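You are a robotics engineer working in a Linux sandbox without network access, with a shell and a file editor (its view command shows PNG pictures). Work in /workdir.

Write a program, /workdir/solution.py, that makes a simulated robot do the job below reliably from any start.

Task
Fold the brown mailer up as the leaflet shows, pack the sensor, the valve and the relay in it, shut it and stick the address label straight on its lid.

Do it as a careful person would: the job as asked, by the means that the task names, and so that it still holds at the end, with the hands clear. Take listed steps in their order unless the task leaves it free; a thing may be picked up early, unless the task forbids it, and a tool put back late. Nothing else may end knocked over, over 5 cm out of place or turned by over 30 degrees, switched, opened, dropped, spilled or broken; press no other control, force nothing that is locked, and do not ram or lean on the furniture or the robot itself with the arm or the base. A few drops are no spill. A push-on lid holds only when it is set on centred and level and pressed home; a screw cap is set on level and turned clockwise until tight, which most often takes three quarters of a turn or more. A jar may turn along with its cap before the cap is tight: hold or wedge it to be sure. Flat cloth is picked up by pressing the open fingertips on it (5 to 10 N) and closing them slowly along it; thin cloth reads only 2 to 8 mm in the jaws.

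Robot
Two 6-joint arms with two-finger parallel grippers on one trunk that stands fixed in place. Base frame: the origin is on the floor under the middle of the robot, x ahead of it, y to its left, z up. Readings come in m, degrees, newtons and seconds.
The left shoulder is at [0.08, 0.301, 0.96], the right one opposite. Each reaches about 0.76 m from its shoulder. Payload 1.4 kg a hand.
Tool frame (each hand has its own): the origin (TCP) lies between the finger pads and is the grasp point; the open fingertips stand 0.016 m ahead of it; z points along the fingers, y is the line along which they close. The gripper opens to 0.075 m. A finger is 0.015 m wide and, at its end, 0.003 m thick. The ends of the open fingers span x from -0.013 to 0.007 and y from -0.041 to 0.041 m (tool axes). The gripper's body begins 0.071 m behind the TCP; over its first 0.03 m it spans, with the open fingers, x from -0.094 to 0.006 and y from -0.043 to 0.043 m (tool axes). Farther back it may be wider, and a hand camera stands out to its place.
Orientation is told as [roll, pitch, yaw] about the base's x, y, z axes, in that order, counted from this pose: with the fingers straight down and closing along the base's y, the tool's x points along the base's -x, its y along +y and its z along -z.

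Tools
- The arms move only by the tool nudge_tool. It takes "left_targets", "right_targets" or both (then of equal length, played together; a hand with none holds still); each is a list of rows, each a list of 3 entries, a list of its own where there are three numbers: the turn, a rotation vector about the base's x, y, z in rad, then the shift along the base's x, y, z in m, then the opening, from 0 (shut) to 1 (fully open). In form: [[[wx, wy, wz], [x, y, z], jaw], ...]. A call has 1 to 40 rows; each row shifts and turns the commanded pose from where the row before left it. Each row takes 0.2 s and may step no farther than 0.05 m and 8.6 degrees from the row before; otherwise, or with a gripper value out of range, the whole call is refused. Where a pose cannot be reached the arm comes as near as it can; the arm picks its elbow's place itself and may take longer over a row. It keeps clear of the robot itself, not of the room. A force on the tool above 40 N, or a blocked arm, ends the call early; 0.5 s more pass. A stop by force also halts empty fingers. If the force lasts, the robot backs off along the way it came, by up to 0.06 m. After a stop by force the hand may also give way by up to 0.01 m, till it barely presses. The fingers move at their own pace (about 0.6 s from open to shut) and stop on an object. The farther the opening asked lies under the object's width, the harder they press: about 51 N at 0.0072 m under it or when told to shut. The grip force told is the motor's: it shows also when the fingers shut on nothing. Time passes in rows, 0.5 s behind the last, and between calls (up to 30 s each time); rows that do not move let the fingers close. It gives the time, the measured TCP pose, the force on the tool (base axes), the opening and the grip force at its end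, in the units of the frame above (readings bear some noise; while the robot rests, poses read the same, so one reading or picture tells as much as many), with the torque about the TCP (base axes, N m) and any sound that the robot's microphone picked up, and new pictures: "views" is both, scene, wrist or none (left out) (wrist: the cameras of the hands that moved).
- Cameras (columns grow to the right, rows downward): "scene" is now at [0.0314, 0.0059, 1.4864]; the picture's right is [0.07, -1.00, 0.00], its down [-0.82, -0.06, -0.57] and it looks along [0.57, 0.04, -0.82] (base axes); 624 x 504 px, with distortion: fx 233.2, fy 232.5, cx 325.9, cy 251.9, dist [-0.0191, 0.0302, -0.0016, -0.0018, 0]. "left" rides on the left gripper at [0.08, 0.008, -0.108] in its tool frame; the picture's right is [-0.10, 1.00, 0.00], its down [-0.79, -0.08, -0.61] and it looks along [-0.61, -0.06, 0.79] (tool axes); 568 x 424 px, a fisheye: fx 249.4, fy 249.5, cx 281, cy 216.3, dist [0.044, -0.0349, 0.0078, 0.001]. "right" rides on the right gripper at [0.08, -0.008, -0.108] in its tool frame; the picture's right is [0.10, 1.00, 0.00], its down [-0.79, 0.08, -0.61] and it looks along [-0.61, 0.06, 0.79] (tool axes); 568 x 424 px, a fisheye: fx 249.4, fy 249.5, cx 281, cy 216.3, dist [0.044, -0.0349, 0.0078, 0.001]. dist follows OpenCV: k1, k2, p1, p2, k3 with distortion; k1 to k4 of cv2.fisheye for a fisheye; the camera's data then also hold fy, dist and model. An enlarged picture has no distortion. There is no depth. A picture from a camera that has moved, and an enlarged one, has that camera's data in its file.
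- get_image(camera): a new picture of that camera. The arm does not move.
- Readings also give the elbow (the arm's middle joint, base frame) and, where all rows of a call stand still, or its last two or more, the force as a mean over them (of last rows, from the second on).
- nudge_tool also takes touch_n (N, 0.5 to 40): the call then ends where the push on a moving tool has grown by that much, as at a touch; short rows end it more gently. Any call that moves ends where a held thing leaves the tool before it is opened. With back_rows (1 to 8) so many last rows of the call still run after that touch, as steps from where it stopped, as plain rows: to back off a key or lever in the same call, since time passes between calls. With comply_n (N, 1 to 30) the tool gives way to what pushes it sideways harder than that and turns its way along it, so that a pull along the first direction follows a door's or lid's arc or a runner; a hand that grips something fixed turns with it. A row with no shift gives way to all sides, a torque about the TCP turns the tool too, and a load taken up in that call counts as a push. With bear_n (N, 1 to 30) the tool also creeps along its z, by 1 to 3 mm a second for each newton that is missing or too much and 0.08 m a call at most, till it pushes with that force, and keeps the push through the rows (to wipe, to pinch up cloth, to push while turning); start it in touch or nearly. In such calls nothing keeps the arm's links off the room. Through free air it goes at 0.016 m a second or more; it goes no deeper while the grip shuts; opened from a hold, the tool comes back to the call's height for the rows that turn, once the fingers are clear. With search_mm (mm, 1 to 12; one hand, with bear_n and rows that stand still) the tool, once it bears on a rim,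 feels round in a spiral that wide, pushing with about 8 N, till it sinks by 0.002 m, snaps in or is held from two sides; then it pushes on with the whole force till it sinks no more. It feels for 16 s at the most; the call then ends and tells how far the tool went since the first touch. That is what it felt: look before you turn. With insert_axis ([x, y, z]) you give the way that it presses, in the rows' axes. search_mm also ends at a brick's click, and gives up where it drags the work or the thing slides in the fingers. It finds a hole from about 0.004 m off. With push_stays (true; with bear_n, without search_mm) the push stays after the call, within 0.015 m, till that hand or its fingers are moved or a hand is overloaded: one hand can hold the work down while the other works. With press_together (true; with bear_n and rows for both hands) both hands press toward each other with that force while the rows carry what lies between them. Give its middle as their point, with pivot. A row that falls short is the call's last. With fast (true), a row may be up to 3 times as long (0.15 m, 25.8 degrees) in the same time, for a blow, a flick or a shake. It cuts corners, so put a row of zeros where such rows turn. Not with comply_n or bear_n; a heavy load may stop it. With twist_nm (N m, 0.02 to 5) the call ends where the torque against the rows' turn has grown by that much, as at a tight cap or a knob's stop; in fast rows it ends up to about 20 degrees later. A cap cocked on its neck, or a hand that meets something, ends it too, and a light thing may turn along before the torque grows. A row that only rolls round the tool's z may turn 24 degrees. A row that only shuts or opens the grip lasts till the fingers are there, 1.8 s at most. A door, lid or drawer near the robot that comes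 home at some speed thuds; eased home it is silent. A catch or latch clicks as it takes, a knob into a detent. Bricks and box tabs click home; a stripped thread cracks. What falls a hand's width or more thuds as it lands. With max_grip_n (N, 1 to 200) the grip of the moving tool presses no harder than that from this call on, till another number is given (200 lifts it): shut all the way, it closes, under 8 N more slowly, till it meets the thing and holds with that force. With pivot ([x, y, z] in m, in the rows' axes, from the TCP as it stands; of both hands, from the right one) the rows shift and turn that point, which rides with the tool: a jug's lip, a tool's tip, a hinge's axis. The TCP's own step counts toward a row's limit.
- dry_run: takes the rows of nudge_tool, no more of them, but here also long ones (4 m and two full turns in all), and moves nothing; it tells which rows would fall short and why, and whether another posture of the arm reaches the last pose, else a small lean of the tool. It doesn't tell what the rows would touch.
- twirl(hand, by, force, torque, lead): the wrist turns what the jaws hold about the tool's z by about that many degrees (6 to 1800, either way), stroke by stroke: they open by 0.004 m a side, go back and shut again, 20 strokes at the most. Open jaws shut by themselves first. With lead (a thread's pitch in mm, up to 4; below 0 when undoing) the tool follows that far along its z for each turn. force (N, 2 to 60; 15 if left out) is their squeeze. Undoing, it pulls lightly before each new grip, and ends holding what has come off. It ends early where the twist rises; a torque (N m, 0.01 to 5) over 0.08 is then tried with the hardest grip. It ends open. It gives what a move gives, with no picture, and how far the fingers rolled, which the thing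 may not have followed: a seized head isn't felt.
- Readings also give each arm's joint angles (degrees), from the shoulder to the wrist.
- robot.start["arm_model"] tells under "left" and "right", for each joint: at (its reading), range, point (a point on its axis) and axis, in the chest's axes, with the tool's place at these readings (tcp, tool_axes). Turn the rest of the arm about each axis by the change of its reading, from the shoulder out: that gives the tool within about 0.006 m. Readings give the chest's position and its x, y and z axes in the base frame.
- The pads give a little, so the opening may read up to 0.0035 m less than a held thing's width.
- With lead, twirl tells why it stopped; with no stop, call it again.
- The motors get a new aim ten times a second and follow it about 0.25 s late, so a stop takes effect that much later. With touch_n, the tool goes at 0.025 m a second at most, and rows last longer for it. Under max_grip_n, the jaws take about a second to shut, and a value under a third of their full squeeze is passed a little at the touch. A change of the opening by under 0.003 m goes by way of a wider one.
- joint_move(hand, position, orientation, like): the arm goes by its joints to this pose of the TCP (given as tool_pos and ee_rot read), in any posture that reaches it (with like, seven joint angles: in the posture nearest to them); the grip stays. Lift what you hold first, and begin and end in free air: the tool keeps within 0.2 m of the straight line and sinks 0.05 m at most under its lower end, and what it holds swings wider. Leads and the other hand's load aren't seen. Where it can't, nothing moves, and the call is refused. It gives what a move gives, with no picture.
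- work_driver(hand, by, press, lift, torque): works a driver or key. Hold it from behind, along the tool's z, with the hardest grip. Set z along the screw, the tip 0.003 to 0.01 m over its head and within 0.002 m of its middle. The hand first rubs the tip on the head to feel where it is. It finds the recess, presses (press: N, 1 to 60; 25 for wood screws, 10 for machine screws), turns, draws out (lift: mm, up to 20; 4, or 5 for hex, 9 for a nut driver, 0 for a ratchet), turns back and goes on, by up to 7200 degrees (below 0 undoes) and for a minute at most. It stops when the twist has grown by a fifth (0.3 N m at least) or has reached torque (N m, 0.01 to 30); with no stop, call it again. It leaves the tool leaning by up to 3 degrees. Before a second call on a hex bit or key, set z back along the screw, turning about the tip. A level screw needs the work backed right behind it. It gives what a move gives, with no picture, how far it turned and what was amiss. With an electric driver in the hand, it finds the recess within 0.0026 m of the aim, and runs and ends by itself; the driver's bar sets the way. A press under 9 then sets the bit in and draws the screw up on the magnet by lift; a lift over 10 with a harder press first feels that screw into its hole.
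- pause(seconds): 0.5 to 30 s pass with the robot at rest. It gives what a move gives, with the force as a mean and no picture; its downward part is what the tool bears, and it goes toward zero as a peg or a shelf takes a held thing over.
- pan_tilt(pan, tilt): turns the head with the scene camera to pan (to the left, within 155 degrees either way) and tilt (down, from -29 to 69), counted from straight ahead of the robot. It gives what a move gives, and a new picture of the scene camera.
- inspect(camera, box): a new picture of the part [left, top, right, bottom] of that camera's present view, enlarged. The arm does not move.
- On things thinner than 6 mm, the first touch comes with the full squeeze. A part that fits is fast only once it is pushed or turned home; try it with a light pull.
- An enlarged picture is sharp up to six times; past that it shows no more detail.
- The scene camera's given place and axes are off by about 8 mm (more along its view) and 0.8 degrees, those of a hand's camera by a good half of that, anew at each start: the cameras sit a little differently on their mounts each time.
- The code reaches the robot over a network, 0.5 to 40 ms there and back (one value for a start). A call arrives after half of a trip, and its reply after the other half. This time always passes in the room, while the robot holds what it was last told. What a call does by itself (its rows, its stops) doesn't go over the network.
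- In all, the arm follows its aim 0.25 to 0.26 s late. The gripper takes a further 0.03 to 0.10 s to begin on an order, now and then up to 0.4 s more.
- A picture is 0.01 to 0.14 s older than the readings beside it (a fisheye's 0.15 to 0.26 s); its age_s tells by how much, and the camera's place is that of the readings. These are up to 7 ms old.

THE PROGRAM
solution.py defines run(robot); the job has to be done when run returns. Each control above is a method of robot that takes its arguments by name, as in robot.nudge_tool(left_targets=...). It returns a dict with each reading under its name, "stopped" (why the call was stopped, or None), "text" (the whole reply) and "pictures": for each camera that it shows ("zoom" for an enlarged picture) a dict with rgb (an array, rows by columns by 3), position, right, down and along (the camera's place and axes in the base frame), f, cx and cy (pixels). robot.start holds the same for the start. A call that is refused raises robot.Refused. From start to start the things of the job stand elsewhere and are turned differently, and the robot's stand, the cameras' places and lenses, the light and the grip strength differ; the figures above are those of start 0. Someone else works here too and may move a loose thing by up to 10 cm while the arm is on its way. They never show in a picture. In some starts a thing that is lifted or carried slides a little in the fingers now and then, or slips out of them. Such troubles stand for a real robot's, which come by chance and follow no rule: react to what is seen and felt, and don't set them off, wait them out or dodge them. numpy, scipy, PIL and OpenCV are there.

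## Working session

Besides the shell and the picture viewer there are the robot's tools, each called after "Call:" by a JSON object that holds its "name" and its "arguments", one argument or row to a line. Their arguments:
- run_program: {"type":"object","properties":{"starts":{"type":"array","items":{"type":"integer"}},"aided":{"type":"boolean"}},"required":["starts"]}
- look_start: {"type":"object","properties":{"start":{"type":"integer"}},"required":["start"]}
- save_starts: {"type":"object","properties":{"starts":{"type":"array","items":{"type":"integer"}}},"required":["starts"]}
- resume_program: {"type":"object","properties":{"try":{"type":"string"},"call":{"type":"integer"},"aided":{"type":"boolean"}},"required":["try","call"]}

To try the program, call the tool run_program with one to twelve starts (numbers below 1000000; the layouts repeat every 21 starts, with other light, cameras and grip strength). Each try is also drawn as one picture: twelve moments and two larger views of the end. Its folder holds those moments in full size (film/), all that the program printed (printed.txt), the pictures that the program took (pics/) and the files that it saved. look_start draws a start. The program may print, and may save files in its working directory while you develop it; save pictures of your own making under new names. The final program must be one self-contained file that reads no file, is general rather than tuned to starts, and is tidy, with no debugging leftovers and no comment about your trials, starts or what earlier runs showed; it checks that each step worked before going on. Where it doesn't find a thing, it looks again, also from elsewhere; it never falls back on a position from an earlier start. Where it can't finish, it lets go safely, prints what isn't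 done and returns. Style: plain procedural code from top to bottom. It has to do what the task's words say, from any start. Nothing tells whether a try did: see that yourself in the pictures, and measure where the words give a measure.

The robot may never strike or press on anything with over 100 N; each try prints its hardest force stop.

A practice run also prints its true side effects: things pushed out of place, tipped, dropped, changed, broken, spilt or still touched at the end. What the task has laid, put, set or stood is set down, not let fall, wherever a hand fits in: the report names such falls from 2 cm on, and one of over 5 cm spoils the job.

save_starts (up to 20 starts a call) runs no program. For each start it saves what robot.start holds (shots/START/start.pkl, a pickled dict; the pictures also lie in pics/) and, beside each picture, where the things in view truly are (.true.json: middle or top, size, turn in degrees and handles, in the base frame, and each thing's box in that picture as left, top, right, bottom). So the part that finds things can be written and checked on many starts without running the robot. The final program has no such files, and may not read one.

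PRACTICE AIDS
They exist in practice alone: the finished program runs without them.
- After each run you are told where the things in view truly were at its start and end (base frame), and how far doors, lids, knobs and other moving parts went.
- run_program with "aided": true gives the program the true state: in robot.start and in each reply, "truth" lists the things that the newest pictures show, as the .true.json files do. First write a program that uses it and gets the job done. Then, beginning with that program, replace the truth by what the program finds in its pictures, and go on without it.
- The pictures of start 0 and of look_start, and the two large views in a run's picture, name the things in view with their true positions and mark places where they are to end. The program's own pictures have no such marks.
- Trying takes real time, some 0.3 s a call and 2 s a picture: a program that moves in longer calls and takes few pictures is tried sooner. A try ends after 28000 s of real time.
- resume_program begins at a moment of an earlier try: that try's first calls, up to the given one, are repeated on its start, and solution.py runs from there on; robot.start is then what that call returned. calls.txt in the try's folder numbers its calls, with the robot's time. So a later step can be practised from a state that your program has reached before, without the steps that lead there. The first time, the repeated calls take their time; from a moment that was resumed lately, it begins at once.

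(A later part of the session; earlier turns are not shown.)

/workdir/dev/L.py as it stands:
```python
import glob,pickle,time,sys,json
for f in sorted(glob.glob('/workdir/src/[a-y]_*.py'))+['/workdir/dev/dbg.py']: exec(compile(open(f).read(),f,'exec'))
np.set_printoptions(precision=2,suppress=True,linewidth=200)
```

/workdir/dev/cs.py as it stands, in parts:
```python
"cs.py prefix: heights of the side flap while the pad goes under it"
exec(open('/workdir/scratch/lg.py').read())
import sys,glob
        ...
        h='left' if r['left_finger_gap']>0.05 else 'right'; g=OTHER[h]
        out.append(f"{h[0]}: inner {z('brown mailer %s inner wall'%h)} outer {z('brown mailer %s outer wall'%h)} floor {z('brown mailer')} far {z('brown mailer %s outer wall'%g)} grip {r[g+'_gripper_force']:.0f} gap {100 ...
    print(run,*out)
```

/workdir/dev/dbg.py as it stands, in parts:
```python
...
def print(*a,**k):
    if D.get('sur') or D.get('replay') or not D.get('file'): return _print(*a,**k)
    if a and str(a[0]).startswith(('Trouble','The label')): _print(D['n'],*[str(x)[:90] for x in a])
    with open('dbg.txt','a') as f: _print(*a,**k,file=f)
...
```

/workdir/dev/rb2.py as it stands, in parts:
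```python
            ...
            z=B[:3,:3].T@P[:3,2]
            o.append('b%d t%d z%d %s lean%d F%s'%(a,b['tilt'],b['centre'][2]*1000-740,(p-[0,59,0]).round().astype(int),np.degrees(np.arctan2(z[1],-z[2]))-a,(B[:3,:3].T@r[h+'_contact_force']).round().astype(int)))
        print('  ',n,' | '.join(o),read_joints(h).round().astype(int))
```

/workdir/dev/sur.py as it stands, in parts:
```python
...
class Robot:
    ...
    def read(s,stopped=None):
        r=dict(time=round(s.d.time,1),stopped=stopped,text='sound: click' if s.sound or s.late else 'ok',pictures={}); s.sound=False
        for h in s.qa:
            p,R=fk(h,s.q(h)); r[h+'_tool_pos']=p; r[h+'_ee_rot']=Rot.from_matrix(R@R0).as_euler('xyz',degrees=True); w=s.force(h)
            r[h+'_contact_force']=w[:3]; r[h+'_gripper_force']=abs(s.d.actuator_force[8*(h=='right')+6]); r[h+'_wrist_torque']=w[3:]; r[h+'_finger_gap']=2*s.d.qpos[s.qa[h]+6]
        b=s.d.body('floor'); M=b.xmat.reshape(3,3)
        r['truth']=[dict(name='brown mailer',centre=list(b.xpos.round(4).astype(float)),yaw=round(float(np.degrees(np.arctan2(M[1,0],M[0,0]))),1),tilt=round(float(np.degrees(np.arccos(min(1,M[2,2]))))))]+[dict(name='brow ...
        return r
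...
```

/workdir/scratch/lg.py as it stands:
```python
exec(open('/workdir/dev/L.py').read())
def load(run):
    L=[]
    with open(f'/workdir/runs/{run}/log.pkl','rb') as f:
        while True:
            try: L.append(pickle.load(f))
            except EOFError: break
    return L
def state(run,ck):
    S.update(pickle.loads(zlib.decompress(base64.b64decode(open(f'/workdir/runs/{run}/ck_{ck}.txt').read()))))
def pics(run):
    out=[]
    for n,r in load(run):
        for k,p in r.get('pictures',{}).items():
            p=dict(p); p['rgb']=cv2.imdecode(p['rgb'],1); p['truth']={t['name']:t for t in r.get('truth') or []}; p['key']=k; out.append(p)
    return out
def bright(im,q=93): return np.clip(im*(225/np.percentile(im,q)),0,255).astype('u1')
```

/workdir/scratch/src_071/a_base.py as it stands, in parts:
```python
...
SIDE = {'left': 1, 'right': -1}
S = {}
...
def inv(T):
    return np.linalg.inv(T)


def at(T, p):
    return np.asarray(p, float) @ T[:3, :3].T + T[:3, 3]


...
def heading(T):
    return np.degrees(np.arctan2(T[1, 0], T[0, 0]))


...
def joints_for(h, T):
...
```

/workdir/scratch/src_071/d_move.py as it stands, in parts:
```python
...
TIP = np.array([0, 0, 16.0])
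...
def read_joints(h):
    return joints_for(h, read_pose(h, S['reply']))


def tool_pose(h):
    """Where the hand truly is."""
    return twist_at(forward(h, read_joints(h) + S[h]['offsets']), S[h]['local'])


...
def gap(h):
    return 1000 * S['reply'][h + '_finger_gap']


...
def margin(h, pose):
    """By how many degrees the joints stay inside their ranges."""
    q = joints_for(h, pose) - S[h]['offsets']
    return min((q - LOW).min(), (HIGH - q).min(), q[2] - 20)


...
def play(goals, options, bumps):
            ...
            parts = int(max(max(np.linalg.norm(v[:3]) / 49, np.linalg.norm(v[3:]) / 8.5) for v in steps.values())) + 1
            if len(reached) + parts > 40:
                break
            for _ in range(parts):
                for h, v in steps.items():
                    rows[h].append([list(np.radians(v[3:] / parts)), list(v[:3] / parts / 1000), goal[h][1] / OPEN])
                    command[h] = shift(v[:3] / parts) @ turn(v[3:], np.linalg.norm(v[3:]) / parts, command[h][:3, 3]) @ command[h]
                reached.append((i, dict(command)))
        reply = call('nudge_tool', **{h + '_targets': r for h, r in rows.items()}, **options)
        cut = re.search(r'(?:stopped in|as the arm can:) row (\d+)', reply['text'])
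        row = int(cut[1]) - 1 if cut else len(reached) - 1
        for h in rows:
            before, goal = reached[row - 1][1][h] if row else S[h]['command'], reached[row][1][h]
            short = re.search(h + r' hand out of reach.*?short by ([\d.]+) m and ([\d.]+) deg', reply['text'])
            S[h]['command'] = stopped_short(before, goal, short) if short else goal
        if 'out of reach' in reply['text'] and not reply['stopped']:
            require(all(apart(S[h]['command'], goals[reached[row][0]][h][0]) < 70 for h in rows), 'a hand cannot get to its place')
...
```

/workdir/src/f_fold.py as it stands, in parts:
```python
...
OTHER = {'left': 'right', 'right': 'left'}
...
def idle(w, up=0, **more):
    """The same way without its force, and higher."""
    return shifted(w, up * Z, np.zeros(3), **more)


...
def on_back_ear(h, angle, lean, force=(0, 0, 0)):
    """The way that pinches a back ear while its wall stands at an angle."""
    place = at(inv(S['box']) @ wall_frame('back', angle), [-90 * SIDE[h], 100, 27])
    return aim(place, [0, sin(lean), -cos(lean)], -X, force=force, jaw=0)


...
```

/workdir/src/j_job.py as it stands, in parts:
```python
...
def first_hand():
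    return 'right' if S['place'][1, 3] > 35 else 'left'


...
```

```bash
cd /workdir; grep -c INJECTED runs/074*/dbg.txt; f(){ awk "/$2/,/$3/" runs/074_start$1/dbg.txt | grep -v '^ *File\|^    \|^<run\|~~' | cut -c1-230; }; f 100 'done: the right back ear' 'Trouble' | grep -v "raised\|look  .*back"; echo; grep -v '^ *File\|^    \|^<run\|~~' runs/074_start100/dbg.txt | tail -22 | cut -c1-200
```

```text
runs/074_start100/dbg.txt:1
runs/074_start102/dbg.txt:1
runs/074_start84/dbg.txt:0
runs/074_start86/dbg.txt:1
runs/074_start89/dbg.txt:0
runs/074_start94/dbg.txt:1
   done: the right back ear
[172] edge front_earL 0.29 -43.5 | Lfrontear=-43 Lbackear=89 Rfrontear=-43 front=93 box[ 2. -1.  1.] y0 t0
[175] look left [ 0.2 -1.4  0.1] [ 0.3  0.1 -0.1 -0.3 -0.1  0.2] 0.96 | Lfrontear=-43 Rfrontear=-43 front=93 Rbackear=95 box[ 2. -1.  1.] y0 t0
[180] ear [ 1.7 -5.4  5.2] | Lfrontear=172 Rfrontear=-43 front=90 Lbackear=89 Rbackear=95 box[-1. -5.  2.] y1 t0
[184] edge front_earR 0.15 -42.0 | Lfrontear=91 Lbackear=89 Rfrontear=-43 front=90 box[ 1. -2.  2.] y0 t0
INJECTED
[187] look right [ 0.8 -2.5  0. ] [ 0.6  0.2  0.8  0.5 -0.2 -0.3] 0.92 | Lfrontear=91 Rfrontear=-43 front=90 Lbackear=89 box[ 1. -2.  2.] y0 t0
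[191] ear [-5.4 -6.1  4.9] | Rfrontear=150 Lfrontear=70 front=91 Rbackear=95 box[ 1. -1.  2.] y-0 t0
[195] edge front_earL 0.19 72.0 | Lfrontear=72 Lbackear=89 front=91 Rfrontear=76 box[ 2. -2.  2.] y0 t0
[198] look left [ 0.7 -1.5  0.2] [ 0.4  0.2  0.7 -0.2 -0.1  0.3] 0.96 | Lfrontear=72 Rfrontear=76 front=91 Lbackear=89 Rbackear=95 box[ 2. -2.  2.] y0 t0
[203] ear [ 1.5 -7.2 -1.1] | Lfrontear=172 Rfrontear=76 front=90 Lbackear=89 box[-1. -6.  2.] y2 t0
[207] edge front_earR 0.18 76.5 | Lfrontear=96 Lbackear=89 front=90 Rfrontear=76 box[ 1. -2.  2.] y0 t0
[210] look right [-0.9 -2.7 -0.5] [ 0.7 -0.2  2.7  0.4 -0.5 -0.4] 0.93 | Lfrontear=96 Rfrontear=76 front=90 Rbackear=95 box[ 1. -2.  2.] y0 t0
[215] ear [ -0.6 -10.8   4.1] | Rfrontear=172 Lfrontear=85 front=92 Rbackear=95 Lbackear=89 box[ 5. -8.  2.] y-3 t0
[219] edge front_earL 0.18 85.5 | Lfrontear=84 Lbackear=89 front=91 box[ 2. -2.  2.] y0 t0
[219] edge front_earR 0.21 91.5 | Lfrontear=84 Lbackear=89 front=91 box[ 2. -2.  2.] y0 t0
CHECKPOINT 06 call 219 t 412.7
   done: the front ears
[222] look right [-1.8 -2.5 -0.9] [ 0.6 -0.4  3.1  0.7 -0.9 -0.5] 0.99 | Lfrontear=84 front=91 Rfrontear=91 Lbackear=89 box[ 2. -2.  2.] y0 t0
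[228] down | Rinner=6 Lfrontear=74 Rwalltop=7 front=92 Router=13 Rfrontear=91 Rbackear=95 box[ 4. -4.  2.] y-1 t0
[229] up [-1.2  1.1  1.1] | Rinner=12 Lfrontear=74 front=92 Rwalltop=14 Router=90 Rfrontear=91 Rbackear=95 box[ 4. -4.  2.] y-1 t0
CHECKPOINT 07 call 233 t 442.2
   done: the first side flap
[267] edge front 0.21 91.5 | Lbackear=86 Lfrontear=76 back=87 front=92 Rbackear=94 box[ 2. -2.  2.] y1 t0
[269] up [-7.  -7.7  1.1] | Lbackear=86 Rinner=5 Rwalltop=6 Lfrontear=76 Router=90 Rbackear=94 box[ 2. -1.  2.] y1 t0
[270] level [ 1.1 -9.  -5.7] | Rwalltop=70 Lbackear=87 Rinner=31 Router=90 Rbackear=94 Rfrontear=91 Lfrontear=76 box[ 2. -2.  1.] y-0 t0
[271] down [ 3.6 -1.3  1.1] 30.900000000000002 | Rinner=57 Router=90 Lbackear=85 Rwalltop=98 Rbackear=92 Rfrontear=90 Lfrontear=76 box[2. 1. 2.] y2 t0
[272] down | Rinner=57 Router=90 Lbackear=85 Rwalltop=98 Rbackear=92 Rfrontear=90 Lfrontear=76 box[2. 1. 2.] y2 t0
[274] squeezed r at [ 81.8 -29.4  81.3] miss [-4.6  0.8 10.2] rot [-0.5  3.1 -0.2] F [1.7 0.1 4.3] gap 8.6 grip 55
[274]  | Rinner=113 Router=90 Lbackear=86 Rwalltop=67 Rbackear=90 Rfrontear=90 Lfrontear=76 Louter=1 box[-5.  5.  2.] y2 t0
  ! 276 ['heard: click, click']
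[276] pressed r at [ 89.4 -32.8  61. ] miss [-1.7 -2.7  1.8] rot [0.8 0.8 0.4] F [-1.  -2.1 21.9] gap 9.5 grip 5
[276]  | Router=90 Rinner=94 Lbackear=86 Rbackear=90 Rwalltop=86 Rfrontear=90 Lfrontear=76 Louter=1 box[-5.  5.  1.] y2 t0
CHECKPOINT 08 call 281 t 524.9
   done: the first side wall
[284] look left [ 1.2 -1.4  0.6] [ 0.4  0.3  0.4 -0.8 -0.5  0.3] 0.91 | Rfrontear=90 front=91 Rwalltop=87 Rinner=92 Router=90 Rbackear=90 Lfrontear=76 box[ 2. -2.  1.] y0 t0
[290] down | Linner=8 Lwalltop=10 Rfrontear=90 front=90 Rinner=92 Rwalltop=87 Router=90 Louter=11 Lfrontear=77 Rbackear=90 box[-3. -7.  2.] y2 t1
[291] up [ 7.2 -2.4  0.8] | Rfrontear=90 front=91 Rinner=92 Rwalltop=87 Router=90 Rbackear=90 Lfrontear=78 Lbackear=86 box[-3. -6.  2.] y2 t0
[293] Traceback (most recent call last):
 | Rfrontear=90 front=91 Rinner=92 Rwalltop=87 Router=90 Linner=-1 Rbackear=90 Lwalltop=32 back=84 Lfrontear=78 box[ 1. -2.  2.] y1 t0
Trouble: a side flap does not stay up

[309] look  [-0.7 -6.5  0.7] {'outerL': 4} 0.77 | Rfrontear=90 front=91 Rinner=92 Rwalltop=87 Router=90 Rbackear=90 Lwalltop=32 back=84 Lfrontear=78 box[ 1. -8.  1.] y1 t0
[309] Traceback (most recent call last):
 | Rfrontear=90 front=91 Rinner=92 Rwalltop=87 Router=90 Rbackear=90 Lwalltop=32 back=84 Lfrontear=78 box[ 2. -1.  1.] y0 t0
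Trouble: a side flap does not stay up
[313] look  [ 34.8 -17.4   5. ] {'back': 86} 0.72 | Lwalltop=32 Rwalltop=88 Lfrontear=78 Rfrontear=90 Router=90 Rinner=92 box[ 37. -19.   1.] y5 t0
[319] look  [-3.1 -1.   0.5] {'lid': -1} 0.7 | Lwalltop=32 Lfrontear=78 Lbackear=86 Rwalltop=88 box[-2. -3.  1.] y1 t0
[322] look left [ 0.8 -1.4  0.5] [ 0.3  0.2  1.5 -0.5 -0.6  0.3] 0.83 | front=91 Rfrontear=90 Rwalltop=88 Rinner=92 Router=90 Lwalltop=32 Rbackear=90 Lfrontear=78 box[ 1. -2.  1.] y0 t0
[328] down | Rfrontear=90 Lwalltop=32 front=91 Rinner=92 Rwalltop=88 Router=90 Louter=1 Lfrontear=78 Rbackear=90 box[ 1. -8.  2.] y1 t0
[329] up [ 7.1  2.  -1.7] | Rfrontear=90 front=91 Rinner=92 Rwalltop=88 Router=90 Rbackear=90 Lfrontear=79 Lbackear=86 box[ 1. -8.  1.] y1 t0
[331] look  [-0.1 -5.9  0.7] {'outerL': 3} 0.71 | Rfrontear=90 front=91 Rinner=92 Rwalltop=88 Router=90 Rbackear=90 Lwalltop=33 back=84 Lfrontear=79 box[ 1. -8.  1.] y1 t0
[331] Traceback (most recent call last):
 | Rfrontear=90 front=91 Rinner=92 Rwalltop=88 Router=90 Rbackear=90 Lwalltop=33 back=84 Lfrontear=79 box[ 1. -2.  1.] y0 t0
Trouble: a side flap does not stay up
[335] look  [ 30.3 -17.7   4. ] {'back': 85} 0.71 | Lwalltop=32 Lfrontear=79 Lbackear=86 Rwalltop=88 Rfrontear=90 Router=90 box[ 33. -20.   1.] y4 t0
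[341] look  [-1.   1.7  0.4] {'lid': -1} 0.72 | Lwalltop=32 Lfrontear=79 Lbackear=86 Rwalltop=88 front=91 box[ 1. -0.  1.] y-0 t0
[344] look left [ 1.2 -1.3  0.4] [ 0.3  0.3  1.5 -0.5 -0.5  0.3] 0.85 | Rfrontear=90 front=91 Rwalltop=88 Rinner=92 Router=90 Lwalltop=32 Rbackear=90 Lfrontear=79 box[ 2. -2.  1.] y-0 t0
[350] down | Rfrontear=90 Lwalltop=32 front=91 Rinner=92 Rwalltop=88 Router=90 Lfrontear=79 Rbackear=90 box[ 2. -7.  2.] y1 t0
[351] up [ 4.9 -1.2 -1.5] | Rfrontear=90 front=91 Rinner=92 Rwalltop=88 Router=90 Rbackear=90 Lfrontear=79 Lbackear=86 box[ 2. -6.  1.] y1 t0
[353] look  [-0.1 -4.8  0.8] {'outerL': 3} 0.74 | Rfrontear=90 front=91 Rinner=92 Rwalltop=88 Router=90 Rbackear=90 Lwalltop=33 back=84 Lfrontear=79 box[ 2. -6.  1.] y1 t0
[353] Traceback (most recent call last):
 | Rfrontear=90 front=91 Rinner=92 Rwalltop=88 Router=90 Rbackear=90 Lwalltop=33 back=84 Lfrontear=79 box[ 2. -2.  1.] y0 t0
Trouble: a side flap does not stay up
```

```bash
cd /workdir; cat > dev/ear.py <<'E'
exec(open('/workdir/scratch/lg.py').read())
import sys
np.set_printoptions(precision=0,suppress=True,linewidth=220)
run,ck,a,b=sys.argv[1],sys.argv[2],int(sys.argv[3]),int(sys.argv[4]); h=sys.argv[5]
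L=load(run); state(run,ck); print(S['box'][:2,3],S[h]['offsets'],S[h]['local'])
for i in range(a,b+1):
    n,r=L[i-1]
    if n!='nudge_tool': continue
    S['reply']=r; t={x['name'].replace('brown mailer ',''):x for x in r.get('truth') or []}
    T=inv(S['box'])@tool_pose(h)
    print(i,at(T,TIP),T[:3,2]*100,'gap %.0f'%gap(h),'F',S['box'][:3,:3].T@r[h+'_contact_force'],read_joints(h),{k:round(v['now']) for k,v in t.items() if k in sys.argv[6:]}, at(inv(S['box']),1000*np.array(t['brown mailer']['centre'])) if 'brown mailer' in t else '')
E
python3 dev/ear.py 074_start100 05 183 195 left 'left front ear' 'front wall'; python3 dev/ear.py 074_start100 06 219 231 left 'left front ear' 'front wall';  grep -n "look right.*front=\| ear " runs/074_start102/dbg.txt | head -5 | cut -c1-100
```

```text
[385.  46.] [-1. -0.  0.  0. -1. -2.] [ 0.  0. -2.  0.  0.  0.]
183 [-364. -106.  192.] [   2.    1. -100.] gap 75 F [ 1. -1. -3.] [-23.   1. 110.  68.  90. -22.] {'left front ear': 91, 'front wall': 90} [-1. -6.  2.]
185 [-70. -73.  56.] [ 39.  -5. -92.] gap 40 F [ 0. -0. -0.] [ 32.  16. 126.  27.  71. -52.] {'left front ear': 91, 'front wall': 90} [-1. -6.  2.]
188 [-66. -68.  25.] [ 40.  -2. -92.] gap 2 F [-2.  1. 15.] [ 32.  21. 130.  17.  71. -52.] {'left front ear': 70, 'front wall': 91} [-1. -7.  2.]
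189 [-66. -68.  25.] [ 40.  -2. -92.] gap 2 F [-1.  0. 17.] [ 32.  21. 130.  17.  71. -52.] {'left front ear': 70, 'front wall': 91} [-1. -7.  2.]
190 [-66. -68.  25.] [ 40.  -2. -92.] gap 2 F [-0.  1. 16.] [ 32.  21. 130.  17.  71. -52.] {'left front ear': 70, 'front wall': 91} [-1. -7.  2.]
191 [-66. -68.  25.] [ 40.  -1. -92.] gap 2 F [-2. -2. 16.] [ 32.  21. 130.  16.  71. -52.] {'left front ear': 70, 'front wall': 91} [-1. -7.  2.]
192 [-66. -68.  25.] [ 40.  -2. -92.] gap 2 F [-2.  1. 18.] [ 32.  21. 130.  17.  71. -52.] {'left front ear': 70, 'front wall': 91} [-1. -7.  2.]
193 [-62. -61. 100.] [ 42.   1. -91.] gap 30 F [-2. -0. -1.] [ 32.  10. 123.  32.  71. -52.] {'left front ear': 72, 'front wall': 91} [-1. -7.  2.]
194 [-365. -105.  193.] [   1.    1. -100.] gap 75 F [-0. -0. -1.] [-23.   1. 110.  68.  90. -22.] {'left front ear': 72, 'front wall': 91} [-1. -7.  2.]
[365.  48.] [-1. -0.  0.  0. -1. -2.] [ 0.  0.  1. -0. -0.  0.]
220 [-56. -66.  57.] [ 56.  -4. -83.] gap 36 F [-1. -0.  0.] [ 29.  13. 135.  17.  61. -55.] {'left front ear': 84, 'front wall': 91} [ 2. -2.  2.]
223 [-54. -62.  28.] [ 58.  -3. -82.] gap 2 F [ 0. -0.  5.] [ 29.  18. 138.   7.  60. -56.] {'left front ear': 74, 'front wall': 91} [ 4. -6.  2.]
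224 [-54. -62.  28.] [ 58.  -3. -82.] gap 2 F [1. 0. 5.] [ 29.  18. 138.   7.  60. -56.] {'left front ear': 74, 'front wall': 91} [ 4. -6.  2.]
225 [-54. -62.  28.] [ 58.  -3. -82.] gap 2 F [1. 1. 6.] [ 29.  18. 138.   7.  60. -56.] {'left front ear': 74, 'front wall': 91} [ 4. -6.  2.]
226 [-54. -62.  28.] [ 58.  -3. -82.] gap 2 F [1. 1. 6.] [ 29.  18. 138.   7.  60. -56.] {'left front ear': 74, 'front wall': 91} [ 4. -6.  2.]
227 [-57. -63.  86.] [ 57.  -4. -82.] gap 2 F [-1. -1. -2.] [ 29.   8. 133.  23.  60. -56.] {'left front ear': 74, 'front wall': 82} [  0. -10.  48.]
228 [-57. -64.  27.] [ 57.  -4. -82.] gap 2 F [-0. -0. 18.] [ 29.  18. 137.   8.  60. -56.] {'left front ear': 74, 'front wall': 92} [ 3. -7.  2.]
229 [-56. -64.  27.] [ 57.  -4. -82.] gap 2 F [ 0. -1. 18.] [ 29.  18. 137.   8.  60. -56.] {'left front ear': 74, 'front wall': 92} [ 3. -7.  2.]
230 [-57. -64.  27.] [ 57.  -4. -82.] gap 2 F [-0. -0. 20.] [ 29.  18. 137.   8.  60. -56.] {'left front ear': 74, 'front wall': 92} [ 3. -8.  2.]
231 [-49. -53. 105.] [ 60.  -0. -80.] gap 36 F [-0. -1. -0.] [ 29.   5. 131.  24.  60. -56.] {'left front ear': 76, 'front wall': 92} [ 3. -8.  2.]
49:[119] look right [-1.5 -0.8  0.3] [ 0.2 -0.4  0.6  0.  -0.2 -0.1] 0.96 | Lbackear=89 front=92 box
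59:[152] ear [ 4.  -3.5  4.4] | Lfrontear=172 Rfrontear=-41 front=90 Lbackear=89 Rbackear=95 box[ 5.
63:[159] look right [ 1.8 -1.6  0.2] [ 0.4  0.4  0.7  0.2 -0.1 -0.1] 0.89 | Rfrontear=-41 Lfrontear=
64:[164] ear [-5.6 -8.4  5.5] | Rfrontear=149 Lfrontear=91 front=91 Rbackear=95 box[ 8. -6.  2.] y-2
68:[171] look right [ 0.5 -1.6 -0.1] [ 0.4  0.1  1.7  0.1 -0.4 -0.3] 0.93 | Rfrontear=75 Lfrontear=9
```

```bash
cd /workdir; cat > dev/ear2.py <<'E'
exec(open('/workdir/scratch/lg.py').read())
import sys,glob
np.set_printoptions(precision=0,suppress=True,linewidth=220)
for pre in sys.argv[1:]:
  for d in sorted(glob.glob('/workdir/runs/%s_start*'%pre)):
    run=d.split('/')[-1]; t=open(d+'/dbg.txt').read()
    if 'done: the right back ear' not in t: continue
    seg=t.split('done: the right back ear')[1]
    state(run,'05'); L=load(run); o=[]
    for h,g in (('left','right'),('right','left')):
        m=re.search(r'\[(\d+)\] look '+h,seg)
        if not m: continue
        n=int(m[1])
        for i in (n-2,n+1):
            S['reply']=L[i-1][1]; S[g]['local']=np.zeros(6)
            o.append(at(inv(S['box'])@tool_pose(g),TIP)-[-55*SIDE[g],-61,70 if i<n else 40])
    print(run,int(run.split('start')[1])%21,*o)
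E
python3 dev/ear2.py 069 070 072 074
```

```text
069_start23 2 [ 6. -7. -9.] [ 1. -4. -7.] [ -4. -12.  -8.] [-3. -4. -7.]
069_start27 6 [ 6. -9. -6.] [ 1. -5. -5.] [ -9. -14.  -5.] [-7. -6. -5.]
069_start29 8 [ 4. -9. -5.] [-0. -4. -4.] [ -6. -15.  -7.] [-1. -8. -4.]
069_start32 11 [ 5. -9. -6.] [ 1. -5. -4.] [-10. -16.  -6.] [-2. -9. -4.]
069_start33 12 [ 3. -9. -4.] [ 1. -1. -3.] [ -3. -14.  -2.] [  2. -10.  -2.]
069_start35 14 [ 6. -5. -2.] [ 4.  2. -1.] [ -1. -18.   0.] [  1. -17.  -4.]
069_start39 18 [-1. -6. -5.] [ 3. -2. -4.] [ -8. -13.  -4.] [-3. -9. -4.]
069_start42 0 [ 2. -6. -6.] [ 4. -1. -6.] [ -5. -13.  -0.] [-0. -7. -1.]
069_start46 4 [ 2. -6. -5.] [ 3. -0. -3.] [-6. -9. -0.] [-0. -5. -2.]
069_start5 5 [  7. -10.  -3.] [ 1. -4. -2.] [ -4. -13.  -4.] [ -6. -10.  -4.]
069_start55 13 [  3. -10.  -3.] [-0. -4. -1.] [ -7. -13.  -6.] [-2. -8. -4.]
070_start26 5 [ 4. -8. -4.] [-0. -5. -4.] [ -3. -13.  -5.] [ -6. -10.  -5.]
070_start34 13 [ 4. -9. -4.] [ 3. -4. -3.] [ -4. -15.  -6.] [ -0. -10.  -4.]
070_start44 2 [ 2. -4. -6.] [ 0. -3. -4.] [ -1. -13.  -6.] [ 0. -5. -6.]
070_start45 3 [ 5. -9. -5.] [ 2. -5. -4.] [ -7. -13.  -6.] [-4. -9. -4.]
070_start48 6 [  7. -10.  -6.] [ 3. -8. -5.] [ -1. -12.  -7.] [ -3. -10.  -6.]
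070_start52 10 [  8. -11.  -5.] [-0. -5. -3.] [ -5. -13.  -7.] [-5. -9. -5.]
070_start54 12 [ 4. -9. -3.] [ 3.  0. -2.] [ -3. -12.  -3.] [ 2. -6. -2.]
070_start56 14 [ 6. -8. -4.] [ 1. -2. -3.] [ -6. -16.  -2.] [-1. -9. -0.]
070_start58 16 [ 2. -7. -3.] [-1. -4. -3.] [ -4. -11.  -5.] [ -2. -10.  -4.]
070_start60 18 [ 0. -6. -5.] [ 2. -2. -3.] [-11. -13.  -4.] [-4. -9. -4.]
070_start63 0 [ 4. -8. -4.] [ 2. -4. -4.] [ -4. -18.  -4.] [ -1. -13.  -5.]
070_start67 4 [ 2. -7. -5.] [ 4. -1. -4.] [ -5. -11.  -3.] [ 1. -6. -2.]
072_start79 16 [ 3. -6. -9.] [ 3. -5. -8.] [ -6. -16.  -4.] [-2. -9. -4.]
072_start84 0 [ 1. -5. -6.] [ 3. -0. -5.] [ -4. -14.  -3.] [ 0. -8. -3.]
074_start100 16 [ 1. -7. -4.] [ 1. -6. -2.] [-15. -12. -12.] [-11.  -8. -13.]
074_start102 18 [ 3. -6. -3.] [ 3. -2. -3.] [ -6. -12.  -6.] [-3. -8. -7.]
074_start84 0 [ 4. -5. -7.] [ 6. -3. -6.] [ -7. -17.  -6.] [ -3. -12.  -8.]
074_start86 2 [ 3. -5. -3.] [ 2. -4. -2.] [ -3. -11.  -4.] [-2. -3. -4.]
074_start89 5 [ 5. -9. -3.] [ 2. -7. -3.] [ -5. -11.  -3.] [ -5. -11.  -2.]
074_start94 10 [  6. -11.  -5.] [ 3. -9. -7.] [ -7. -12.  -8.] [-3. -6. -5.]
```

```bash
cd /workdir; f(){ awk "/$2/,/$3/" runs/074_start$1/dbg.txt | grep -v '^ *File\|^    \|^<run\|~~' | cut -c1-215; }; f 94 'done: the right back ear' 'Trouble: the mailer' | head -64
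```

```text
   done: the right back ear
[180] edge front_earL 0.41 -39.0 | Lfrontear=-38 Rfrontear=-38 Lbackear=90 box[ 3. -2.  2.] y-0 t0
INJECTED
[183] look left [ 0.1 -2.1 -0.1] [ 0.5  0.   0.8  0.3 -0.2  0.5] 0.99 | Lfrontear=-38 Rfrontear=-38 front=86 Rbackear=95 box[ 3. -2.  2.] y-0 t0
[188] ear [ 4.7 -7.9  2.9] | Lfrontear=161 Rfrontear=-38 front=91 Lbackear=90 box[ 2. -1.  2.] y0 t0
[192] look  [-0.1  1.  -0. ] {'front': 85} 0.91 | Rfrontear=-38 Lfrontear=83 Lbackear=90 box[ 2. -1.  1.] y0 t0
[192] edge front_earR 0.33 -39.0 | Rfrontear=-38 Lfrontear=83 Lbackear=90 box[ 2. -2.  1.] y0 t0
[195] look right [ 1.1 -4.2 -0.6] [ 1.1  0.3  0.3  0.3  0.2 -0.2] 0.94 | Rfrontear=-38 Lfrontear=83 front=87 Lbackear=90 box[ 2. -2.  1.] y0 t0
[200] ear [ -3.1 -11.4   4.1] | Rfrontear=172 Lfrontear=83 front=90 Rbackear=95 Lbackear=90 box[ 4. -4.  2.] y-0 t0
[204] look  [ 1.4 -3.  -0.8] {'front': 85} 0.91 | Lfrontear=83 Rfrontear=91 Lbackear=90 box[ 4. -4.  2.] y-0 t0
[204] edge front_earL 0.32 84.0 | Lfrontear=83 Rfrontear=91 Lbackear=90 box[ 2. -1.  2.] y0 t0
[204] edge front_earR 0.3 90.0 | Lfrontear=83 Rfrontear=91 Lbackear=90 box[ 2. -1.  2.] y0 t0
[204] edge front_earL 0.32 84.0 | Lfrontear=83 Rfrontear=91 Lbackear=90 box[ 2. -1.  2.] y0 t0
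[204] edge front_earR 0.3 90.0 | Lfrontear=83 Rfrontear=91 Lbackear=90 box[ 2. -1.  2.] y0 t0
CHECKPOINT 06 call 204 t 404.0
   done: the front ears
[210] look  [0.1 4.9 0.2] {'lid': 0} 0.91 | Lfrontear=83 Rfrontear=91 Lbackear=90 box[2. 4. 2.] y-0 t0
[213] look left [-1.2 -2.4  0.3] [ 0.6 -0.3  2.6 -0.6  0.2  0.7] 0.95 | Rfrontear=91 front=87 Lfrontear=83 Rbackear=95 box[ 2. -1.  2.] y-0 t0
[219] down | Linner=6 Rfrontear=91 Lwalltop=6 front=90 Louter=12 Lfrontear=83 Lbackear=90 Rbackear=95 box[ 1. -1.  2.] y0 t0
[220] up [-0.5  0.9 -0.4] | Linner=10 Rfrontear=91 front=90 Lwalltop=12 Louter=90 Lfrontear=90 Lbackear=90 Rbackear=95 box[ 1. -2.  2.] y0 t0
[224] look  [-0.8 -0.   0.9] {'outerL': 44} 0.9 | Linner=1 Lwalltop=1 Louter=43 Lfrontear=83 Rfrontear=91 Lbackear=90 box[ 1. -2.  2.] y0 t0
CHECKPOINT 07 call 224 t 448.3
   done: the first side flap
[230] look  [ 0.1 -0.   0.1] {'back': 0} 0.94 | Rbackear=95 Lfrontear=83 front=87 Louter=43 Lwalltop=1 Lbackear=90 box[ 2. -2.  1.] y-0 t0
[235] raised r at [87.6 65.9 57.3] miss [-2.4 -4.7  8.9] rot [-1.1  1.3 -0.2] F [-0.5 -3.5 10.9] gap 2.0 grip 58
[236] look  [ 0.7  0.3 -0.1] {'back': 41} 0.93 | Rbackear=89 Lfrontear=83 front=87 Louter=43 Lbackear=90 Rfrontear=91 back=41 Lwalltop=1 box[ 3. -1.  1.] y-0 t0
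[239] look  [0.5 1.7 1. ] {'back': 14} 0.9 | Rbackear=90 Lfrontear=83 front=87 Louter=43 back=14 Lwalltop=1 Lbackear=90 box[2. 1. 1.] y1 t0
[243] raised r at [87.  52.9 60.4] miss [-3.  -4.8 10.6] rot [-0.5  1.1 -0.3] F [ 2.  -4.6 14. ] gap 1.9 grip 58
[244] look  [-0.5  0.1 -0.1] {'back': 58} 0.91 | Rbackear=89 Lfrontear=83 front=87 Louter=43 Lbackear=90 Rfrontear=91 back=58 Lwalltop=1 box[ 2. -1.  1.] y-0 t0
[247] look  [0.5 2.1 1.4] {'back': 20} 0.91 | Rbackear=90 Lfrontear=83 front=87 Louter=43 back=20 Lwalltop=1 Lbackear=90 box[2. 1. 1.] y2 t0
[252] raised r at [88.6 46.7 56.9] miss [-1.4 -7.5  7.4] rot [-1.3  0.9 -0.2] F [ 1.5 -5.6 15.5] gap 2.1 grip 58
[253] look  [ 0.6  0.6 -0.3] {'back': 63} 0.86 | Rbackear=89 Lfrontear=83 front=87 Louter=43 Rfrontear=90 Lbackear=90 back=63 box[3. 0. 1.] y0 t0
[256] look  [0.4 3.3 2.4] {'back': 22} 0.92 | Rbackear=90 Lfrontear=83 front=87 Louter=42 back=22 Lbackear=90 Lwalltop=1 box[1. 3. 1.] y3 t0
[260] raised r at [87.6 47.7 58.4] miss [-2.4 -4.7  9. ] rot [-0.7  1.  -0.2] F [ 0.5 -5.3 14. ] gap 2.1 grip 58
[261] look  [ 0.9  0.6 -0.3] {'back': 65} 0.86 | Rbackear=89 Lfrontear=83 front=87 Louter=42 Lbackear=90 Rfrontear=90 back=65 box[2. 0. 1.] y0 t0
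[264] look  [-0.1  2.5  1.7] {'back': 24} 0.93 | Rbackear=90 Lfrontear=83 front=87 Louter=42 back=24 Lbackear=90 Lwalltop=1 box[1. 1. 1.] y2 t0
[269] raised r at [86.4 47.9 54.1] miss [-3.6 -4.4  4.8] rot [-0.9  1.2 -0.3] F [-0.  -2.5  9.7] gap 1.8 grip 58
[270] look  [ 0.9  0.3 -0.3] {'back': 66} 0.85 | Rbackear=89 Lfrontear=83 front=87 Louter=42 Lbackear=90 Rfrontear=90 back=66 box[ 2. -1.  1.] y-0 t0
[273] look  [-0.1  1.7  1.2] {'back': 25} 0.92 | Rbackear=90 Lfrontear=83 front=87 Louter=42 Lbackear=90 Lwalltop=1 back=26 box[1. 1. 1.] y1 t0
[276] raised r at [87.1 45.5 56.3] miss [-2.9 -5.8  7.2] rot [-1.   1.1 -0. ] F [ 0.4 -5.9 13. ] gap 2.1 grip 58
[277] look  [ 0.6  0.4 -0. ] {'back': 66} 0.84 | Rbackear=89 Lfrontear=83 front=87 Louter=42 Rfrontear=90 Lbackear=90 back=67 box[ 2. -0.  1.] y-0 t0
[280] look  [-0.1  2.   1.5] {'back': 27} 0.91 | Rbackear=90 Lfrontear=83 front=87 Louter=42 Lbackear=90 Lwalltop=1 back=27 box[1. 1. 1.] y2 t0
[285] raised r at [85.8 48.  49.4] miss [-4.2 -3.6  0.1] rot [-1.1  1.5  0.3] F [-1.   2.4  5.5] gap 2.0 grip 58
[286] look  [ 0.6  0.1 -0.4] {'back': 66} 0.85 | Rbackear=88 Lfrontear=83 front=87 Louter=42 Rfrontear=90 Lbackear=90 back=67 box[ 2. -1.  1.] y-1 t0
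[289] look  [0.1 0.5 0.5] {'back': 27} 0.9 | Rbackear=90 Lfrontear=83 front=87 Louter=42 Lbackear=90 back=28 Lwalltop=1 box[1. 0. 1.] y1 t0
[293] raised r at [86.2 47.3 55.5] miss [-3.8 -3.9  6.3] rot [-0.9  1.2  0. ] F [-0.1 -2.9 11.6] gap 2.0 grip 58
[294] look  [ 0.3  0.4 -0.1] {'back': 66} 0.86 | Rbackear=89 Lfrontear=82 front=87 Louter=42 Rfrontear=90 Lbackear=90 back=67 box[ 1. -0.  1.] y0 t0
[299] look  [ 0.4 -0.2  0.3] {'back': 71} 0.51 | Rbackear=90 Rfrontear=90 back=59 front=86 Lbackear=90 box[ 4. -1.  1.] y0 t0
[299] edge front 0.31 86.5 | Rbackear=90 Rfrontear=90 back=59 front=86 Lbackear=90 box[ 4. -1.  1.] y0 t0
[301] look  [ 0.1 -0.   0. ] {'back': 63} 0.64 | Rbackear=90 Rfrontear=90 back=60 front=86 Lbackear=90 box[ 4. -1.  1.] y0 t0
[301] edge front 0.29 86.5 | Rbackear=90 Rfrontear=90 back=60 front=86 Lbackear=90 box[ 4. -1.  1.] y0 t0
[303] look  [-0.  -0.1  0. ] {'back': 63} 0.6 | Rbackear=90 Rfrontear=90 back=60 front=86 Lbackear=90 box[ 4. -1.  1.] y0 t0
[303] edge front 0.31 86.5 | Rbackear=90 Rfrontear=90 back=60 front=86 Lbackear=90 box[ 4. -1.  1.] y0 t0
[305] look  [-0.   0.1  0. ] {'back': 71} 0.51 | Rbackear=90 Rfrontear=90 back=60 front=86 Lbackear=90 box[ 4. -1.  1.] y0 t0
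[305] edge front 0.3 86.5 | Rbackear=90 Rfrontear=90 back=60 front=86 Lbackear=90 box[ 4. -1.  1.] y0 t0
[305] Traceback (most recent call last):
 | Rbackear=90 Rfrontear=90 back=60 front=86 Lbackear=90 box[ 4. -1.  1.] y0 t0
Trouble: the front and back walls do not stand up
[309] look  [ 6.2 46.7  0.1] {'floor': -13, 'back': 86} 0.52 | Linner=1 Lwalltop=1 Louter=41 Lfrontear=83 Rfrontear=85 Lbackear=90 box[ 4.  3. 28.] y0 t26
[310] look  [ 4.1 -1.7  0.4] {'floor': 25, 'back': 26} 0.76 | Linner=1 Lwalltop=1 Louter=41 Lfrontear=83 Rfrontear=85 Lbackear=90 box[ 4.  3. 28.] y0 t26
  margin 311 right -6 0 [27. 72. 14. 83. 93. 16.]
[316] look  [-0.2 -1.4  0.1] {'back': 25} 0.9 | Rbackear=90 Lfrontear=83 front=81 Louter=41 Lbackear=90 back=26 Lwalltop=1 box[ 0. -2.  1.] y-0 t0
[320] raised r at [86.5 45.3 58.9] miss [-3.5 -5.9  9.7] rot [-1.2  0.7  0.2] F [ 1.9 -6.1 14.7] gap 2.1 grip 58
[321] look  [-0.2  0.2  0.2] {'back': 66} 0.81 | Rbackear=89 Lfrontear=83 front=81 Louter=41 Lbackear=90 Rfrontear=85 back=66 box[ 0. -0.  1.] y-0 t0
```

```bash
cd /workdir; cat dev/rb.py; cat > dev/st.py <<'E'
exec(open('/workdir/scratch/lg.py').read())
import sys,glob
np.set_printoptions(precision=0,suppress=True,linewidth=220)
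for pre in sys.argv[1:]:
  for d in sorted(glob.glob('/workdir/runs/%s_start*'%pre)):
    run=d.split('/')[-1]; t=open(d+'/dbg.txt').read()
    if 'done: the first side flap' not in t: continue
    ck=re.findall(r'CHECKPOINT (\d+)[^\n]*\n   done: the first side flap',t)[0]
    state(run,ck); h=OTHER[first_hand()]
    def steepest(angle):
        return next((a for a in range(-2, 30, 2) if margin(h, idle(on_back_ear(h, angle, a), 15)['pose']) > 3
                     and joints_for(h, on_back_ear(h, angle, a)['pose'])[2] - S[h]['offsets'][2] > 40), 30)
    seg=t.split('done: the first side flap')[1].split('Trouble')[0].split('done:')[0]
    print(run,int(run.split('start')[1])%21,h[0],S['box'][:2,3],round(heading(S['box'])),'front',S['front'],[steepest(a) for a in (0,20,30)],joints_for(h,idle(on_back_ear(h,25,0),15)['pose'])-S[h]['offsets'],'goes',seg.count('raised'))
E
python3 dev/st.py 069 070 072 074
```

```text
import sys,glob,re
for d in sorted(sum([glob.glob('/workdir/runs/%s_start*'%p) for p in sys.argv[1:]],[])):
    try: t=open(d+'/dbg.txt').read()
    except Exception: continue
    if 'raised' not in t: continue
    L=t.split('\n'); out=[]
    for i,l in enumerate(L):
        if ' raised ' in l:
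            m=re.search(r'raised (.) at \[(.*?)\] miss \[(.*?)\]',l); n=L[i+1]
            k=re.search(r'look +\[(.*?)\]',n); f=re.search(r' front=(\d+)',n); b=re.search(r' back=(\d+)',n)
            out.append('%s m%s d%s b%s f%s'%(m[1],[round(float(x)) for x in m[3].split()],[round(float(x)) for x in k[1].split()] if k else '',b and b[1],f and f[1]))
        if 'the first side wall' in l or 'Trouble: a side' in l: out.append('OK' if 'done' in l else 'FAIL'); break
    print(d.split('/')[-1].replace('_start',' '),' | '.join(out).replace(', ',','))
069_start23 2 l [400. 138.] -93 front 229 [-2, -2, -2] [ 9. 56. 61. 66. 89.  6.] goes 3
069_start27 6 r [383.  -8.] -92 front 208 [-2, -2, -2] [25. 56. 60. 60. 90. 24.] goes 3
069_start29 8 r [392. -10.] -88 front 304 [2, 0, -2] [23. 64. 45. 71. 89. 25.] goes 3
069_start32 11 r [392.  -2.] -88 front 250 [2, 0, -2] [25. 65. 43. 71. 89. 22.] goes 3
069_start33 12 r [388.  -3.] -88 front 250 [2, 0, -2] [23. 65. 44. 74. 88. 21.] goes 3
069_start35 14 r [387.  -5.] -89 front 202 [0, -2, -2] [25. 63. 48. 70. 92. 23.] goes 4
069_start39 18 r [375.  31.] -90 front 166 [2, 0, -2] [28. 63. 46. 73. 91. 28.] goes 3
069_start42 0 l [376.  77.] -89 front 253 [-2, -2, -2] [17. 49. 72. 56. 88. 18.] goes 3
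069_start46 4 r [402. -14.] -89 front 259 [4, 2, 0] [21. 68. 39. 78. 90. 26.] goes 5
069_start5 5 r [370. -31.] -91 front 202 [-2, -2, -2] [24. 53. 66. 60. 92. 18.] goes 3
069_start55 13 r [393. -11.] -90 front 307 [2, -2, -2] [23. 63. 47. 72. 89. 23.] goes 3
070_start26 5 r [370. -27.] -90 front 202 [-2, -2, -2] [24. 53. 65. 60. 92. 19.] goes 3
070_start34 13 r [403. -14.] -90 front 307 [2, 0, 0] [22. 66. 41. 75. 88. 22.] goes 4
070_start44 2 l [385. 128.] -90 front 262 [-2, -2, -2] [10. 51. 71. 61. 89. 11.] goes 3
070_start45 3 r [381.  -1.] -89 front 253 [0, -2, -2] [26. 61. 51. 68. 91. 26.] goes 3
070_start48 6 r [379.  -8.] -92 front 145 [-2, -2, -2] [26. 54. 63. 58. 90. 24.] goes 3
070_start52 10 r [414.  22.] -89 front 349 [8, 6, 6] [27. 78. 16. 83. 90. 26.] goes 8
070_start54 12 r [393.  -3.] -94 front 253 [0, -2, -2] [22. 61. 51. 70. 87. 26.] goes 3
070_start56 14 r [380.  -2.] -92 front 199 [-2, -2, -2] [26. 59. 56. 66. 92. 25.] goes 3
070_start58 16 l [363.  51.] -87 front 202 [-2, -2, -2] [21. 48. 75. 57. 91. 24.] goes 3
070_start60 18 r [371.  31.] -89 front 205 [2, 0, -2] [28. 64. 46. 73. 91. 26.] goes 4
070_start63 0 l [373. 111.] -90 front 250 [-2, -2, -2] [14. 48. 76. 54. 88. 13.] goes 3
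070_start67 4 r [402. -15.] -89 front 256 [4, 2, 0] [21. 68. 38. 78. 90. 26.] goes 5
072_start79 16 l [369.  49.] -91 front 205 [-2, -2, -2] [21. 52. 68. 60. 91. 22.] goes 3
072_start84 0 l [370.  70.] -86 front 250 [-2, -2, -2] [18. 47. 77. 54. 88. 22.] goes 3
074_start100 16 l [359.  48.] -91 front 202 [-2, -2, -2] [22. 50. 72. 58. 91. 22.] goes 3
074_start102 18 r [362.  28.] -92 front 208 [-2, -2, -2] [28. 57. 58. 67. 91. 30.] goes 3
074_start84 0 l [358.  68.] -90 front 253 [-2, -2, -2] [19. 46. 78. 53. 88. 19.] goes 3
074_start86 2 l [389. 128.] -90 front 256 [-2, -2, -2] [10. 52. 68. 62. 89.  9.] goes 3
074_start89 5 r [374. -22.] -90 front 196 [-2, -2, -2] [24. 55. 62. 62. 91. 18.] goes 3
074_start94 10 r [422.  22.] -89 front 352 [12, 10, 8] [25. 79. 14. 84. 90. 25.] goes 8
```

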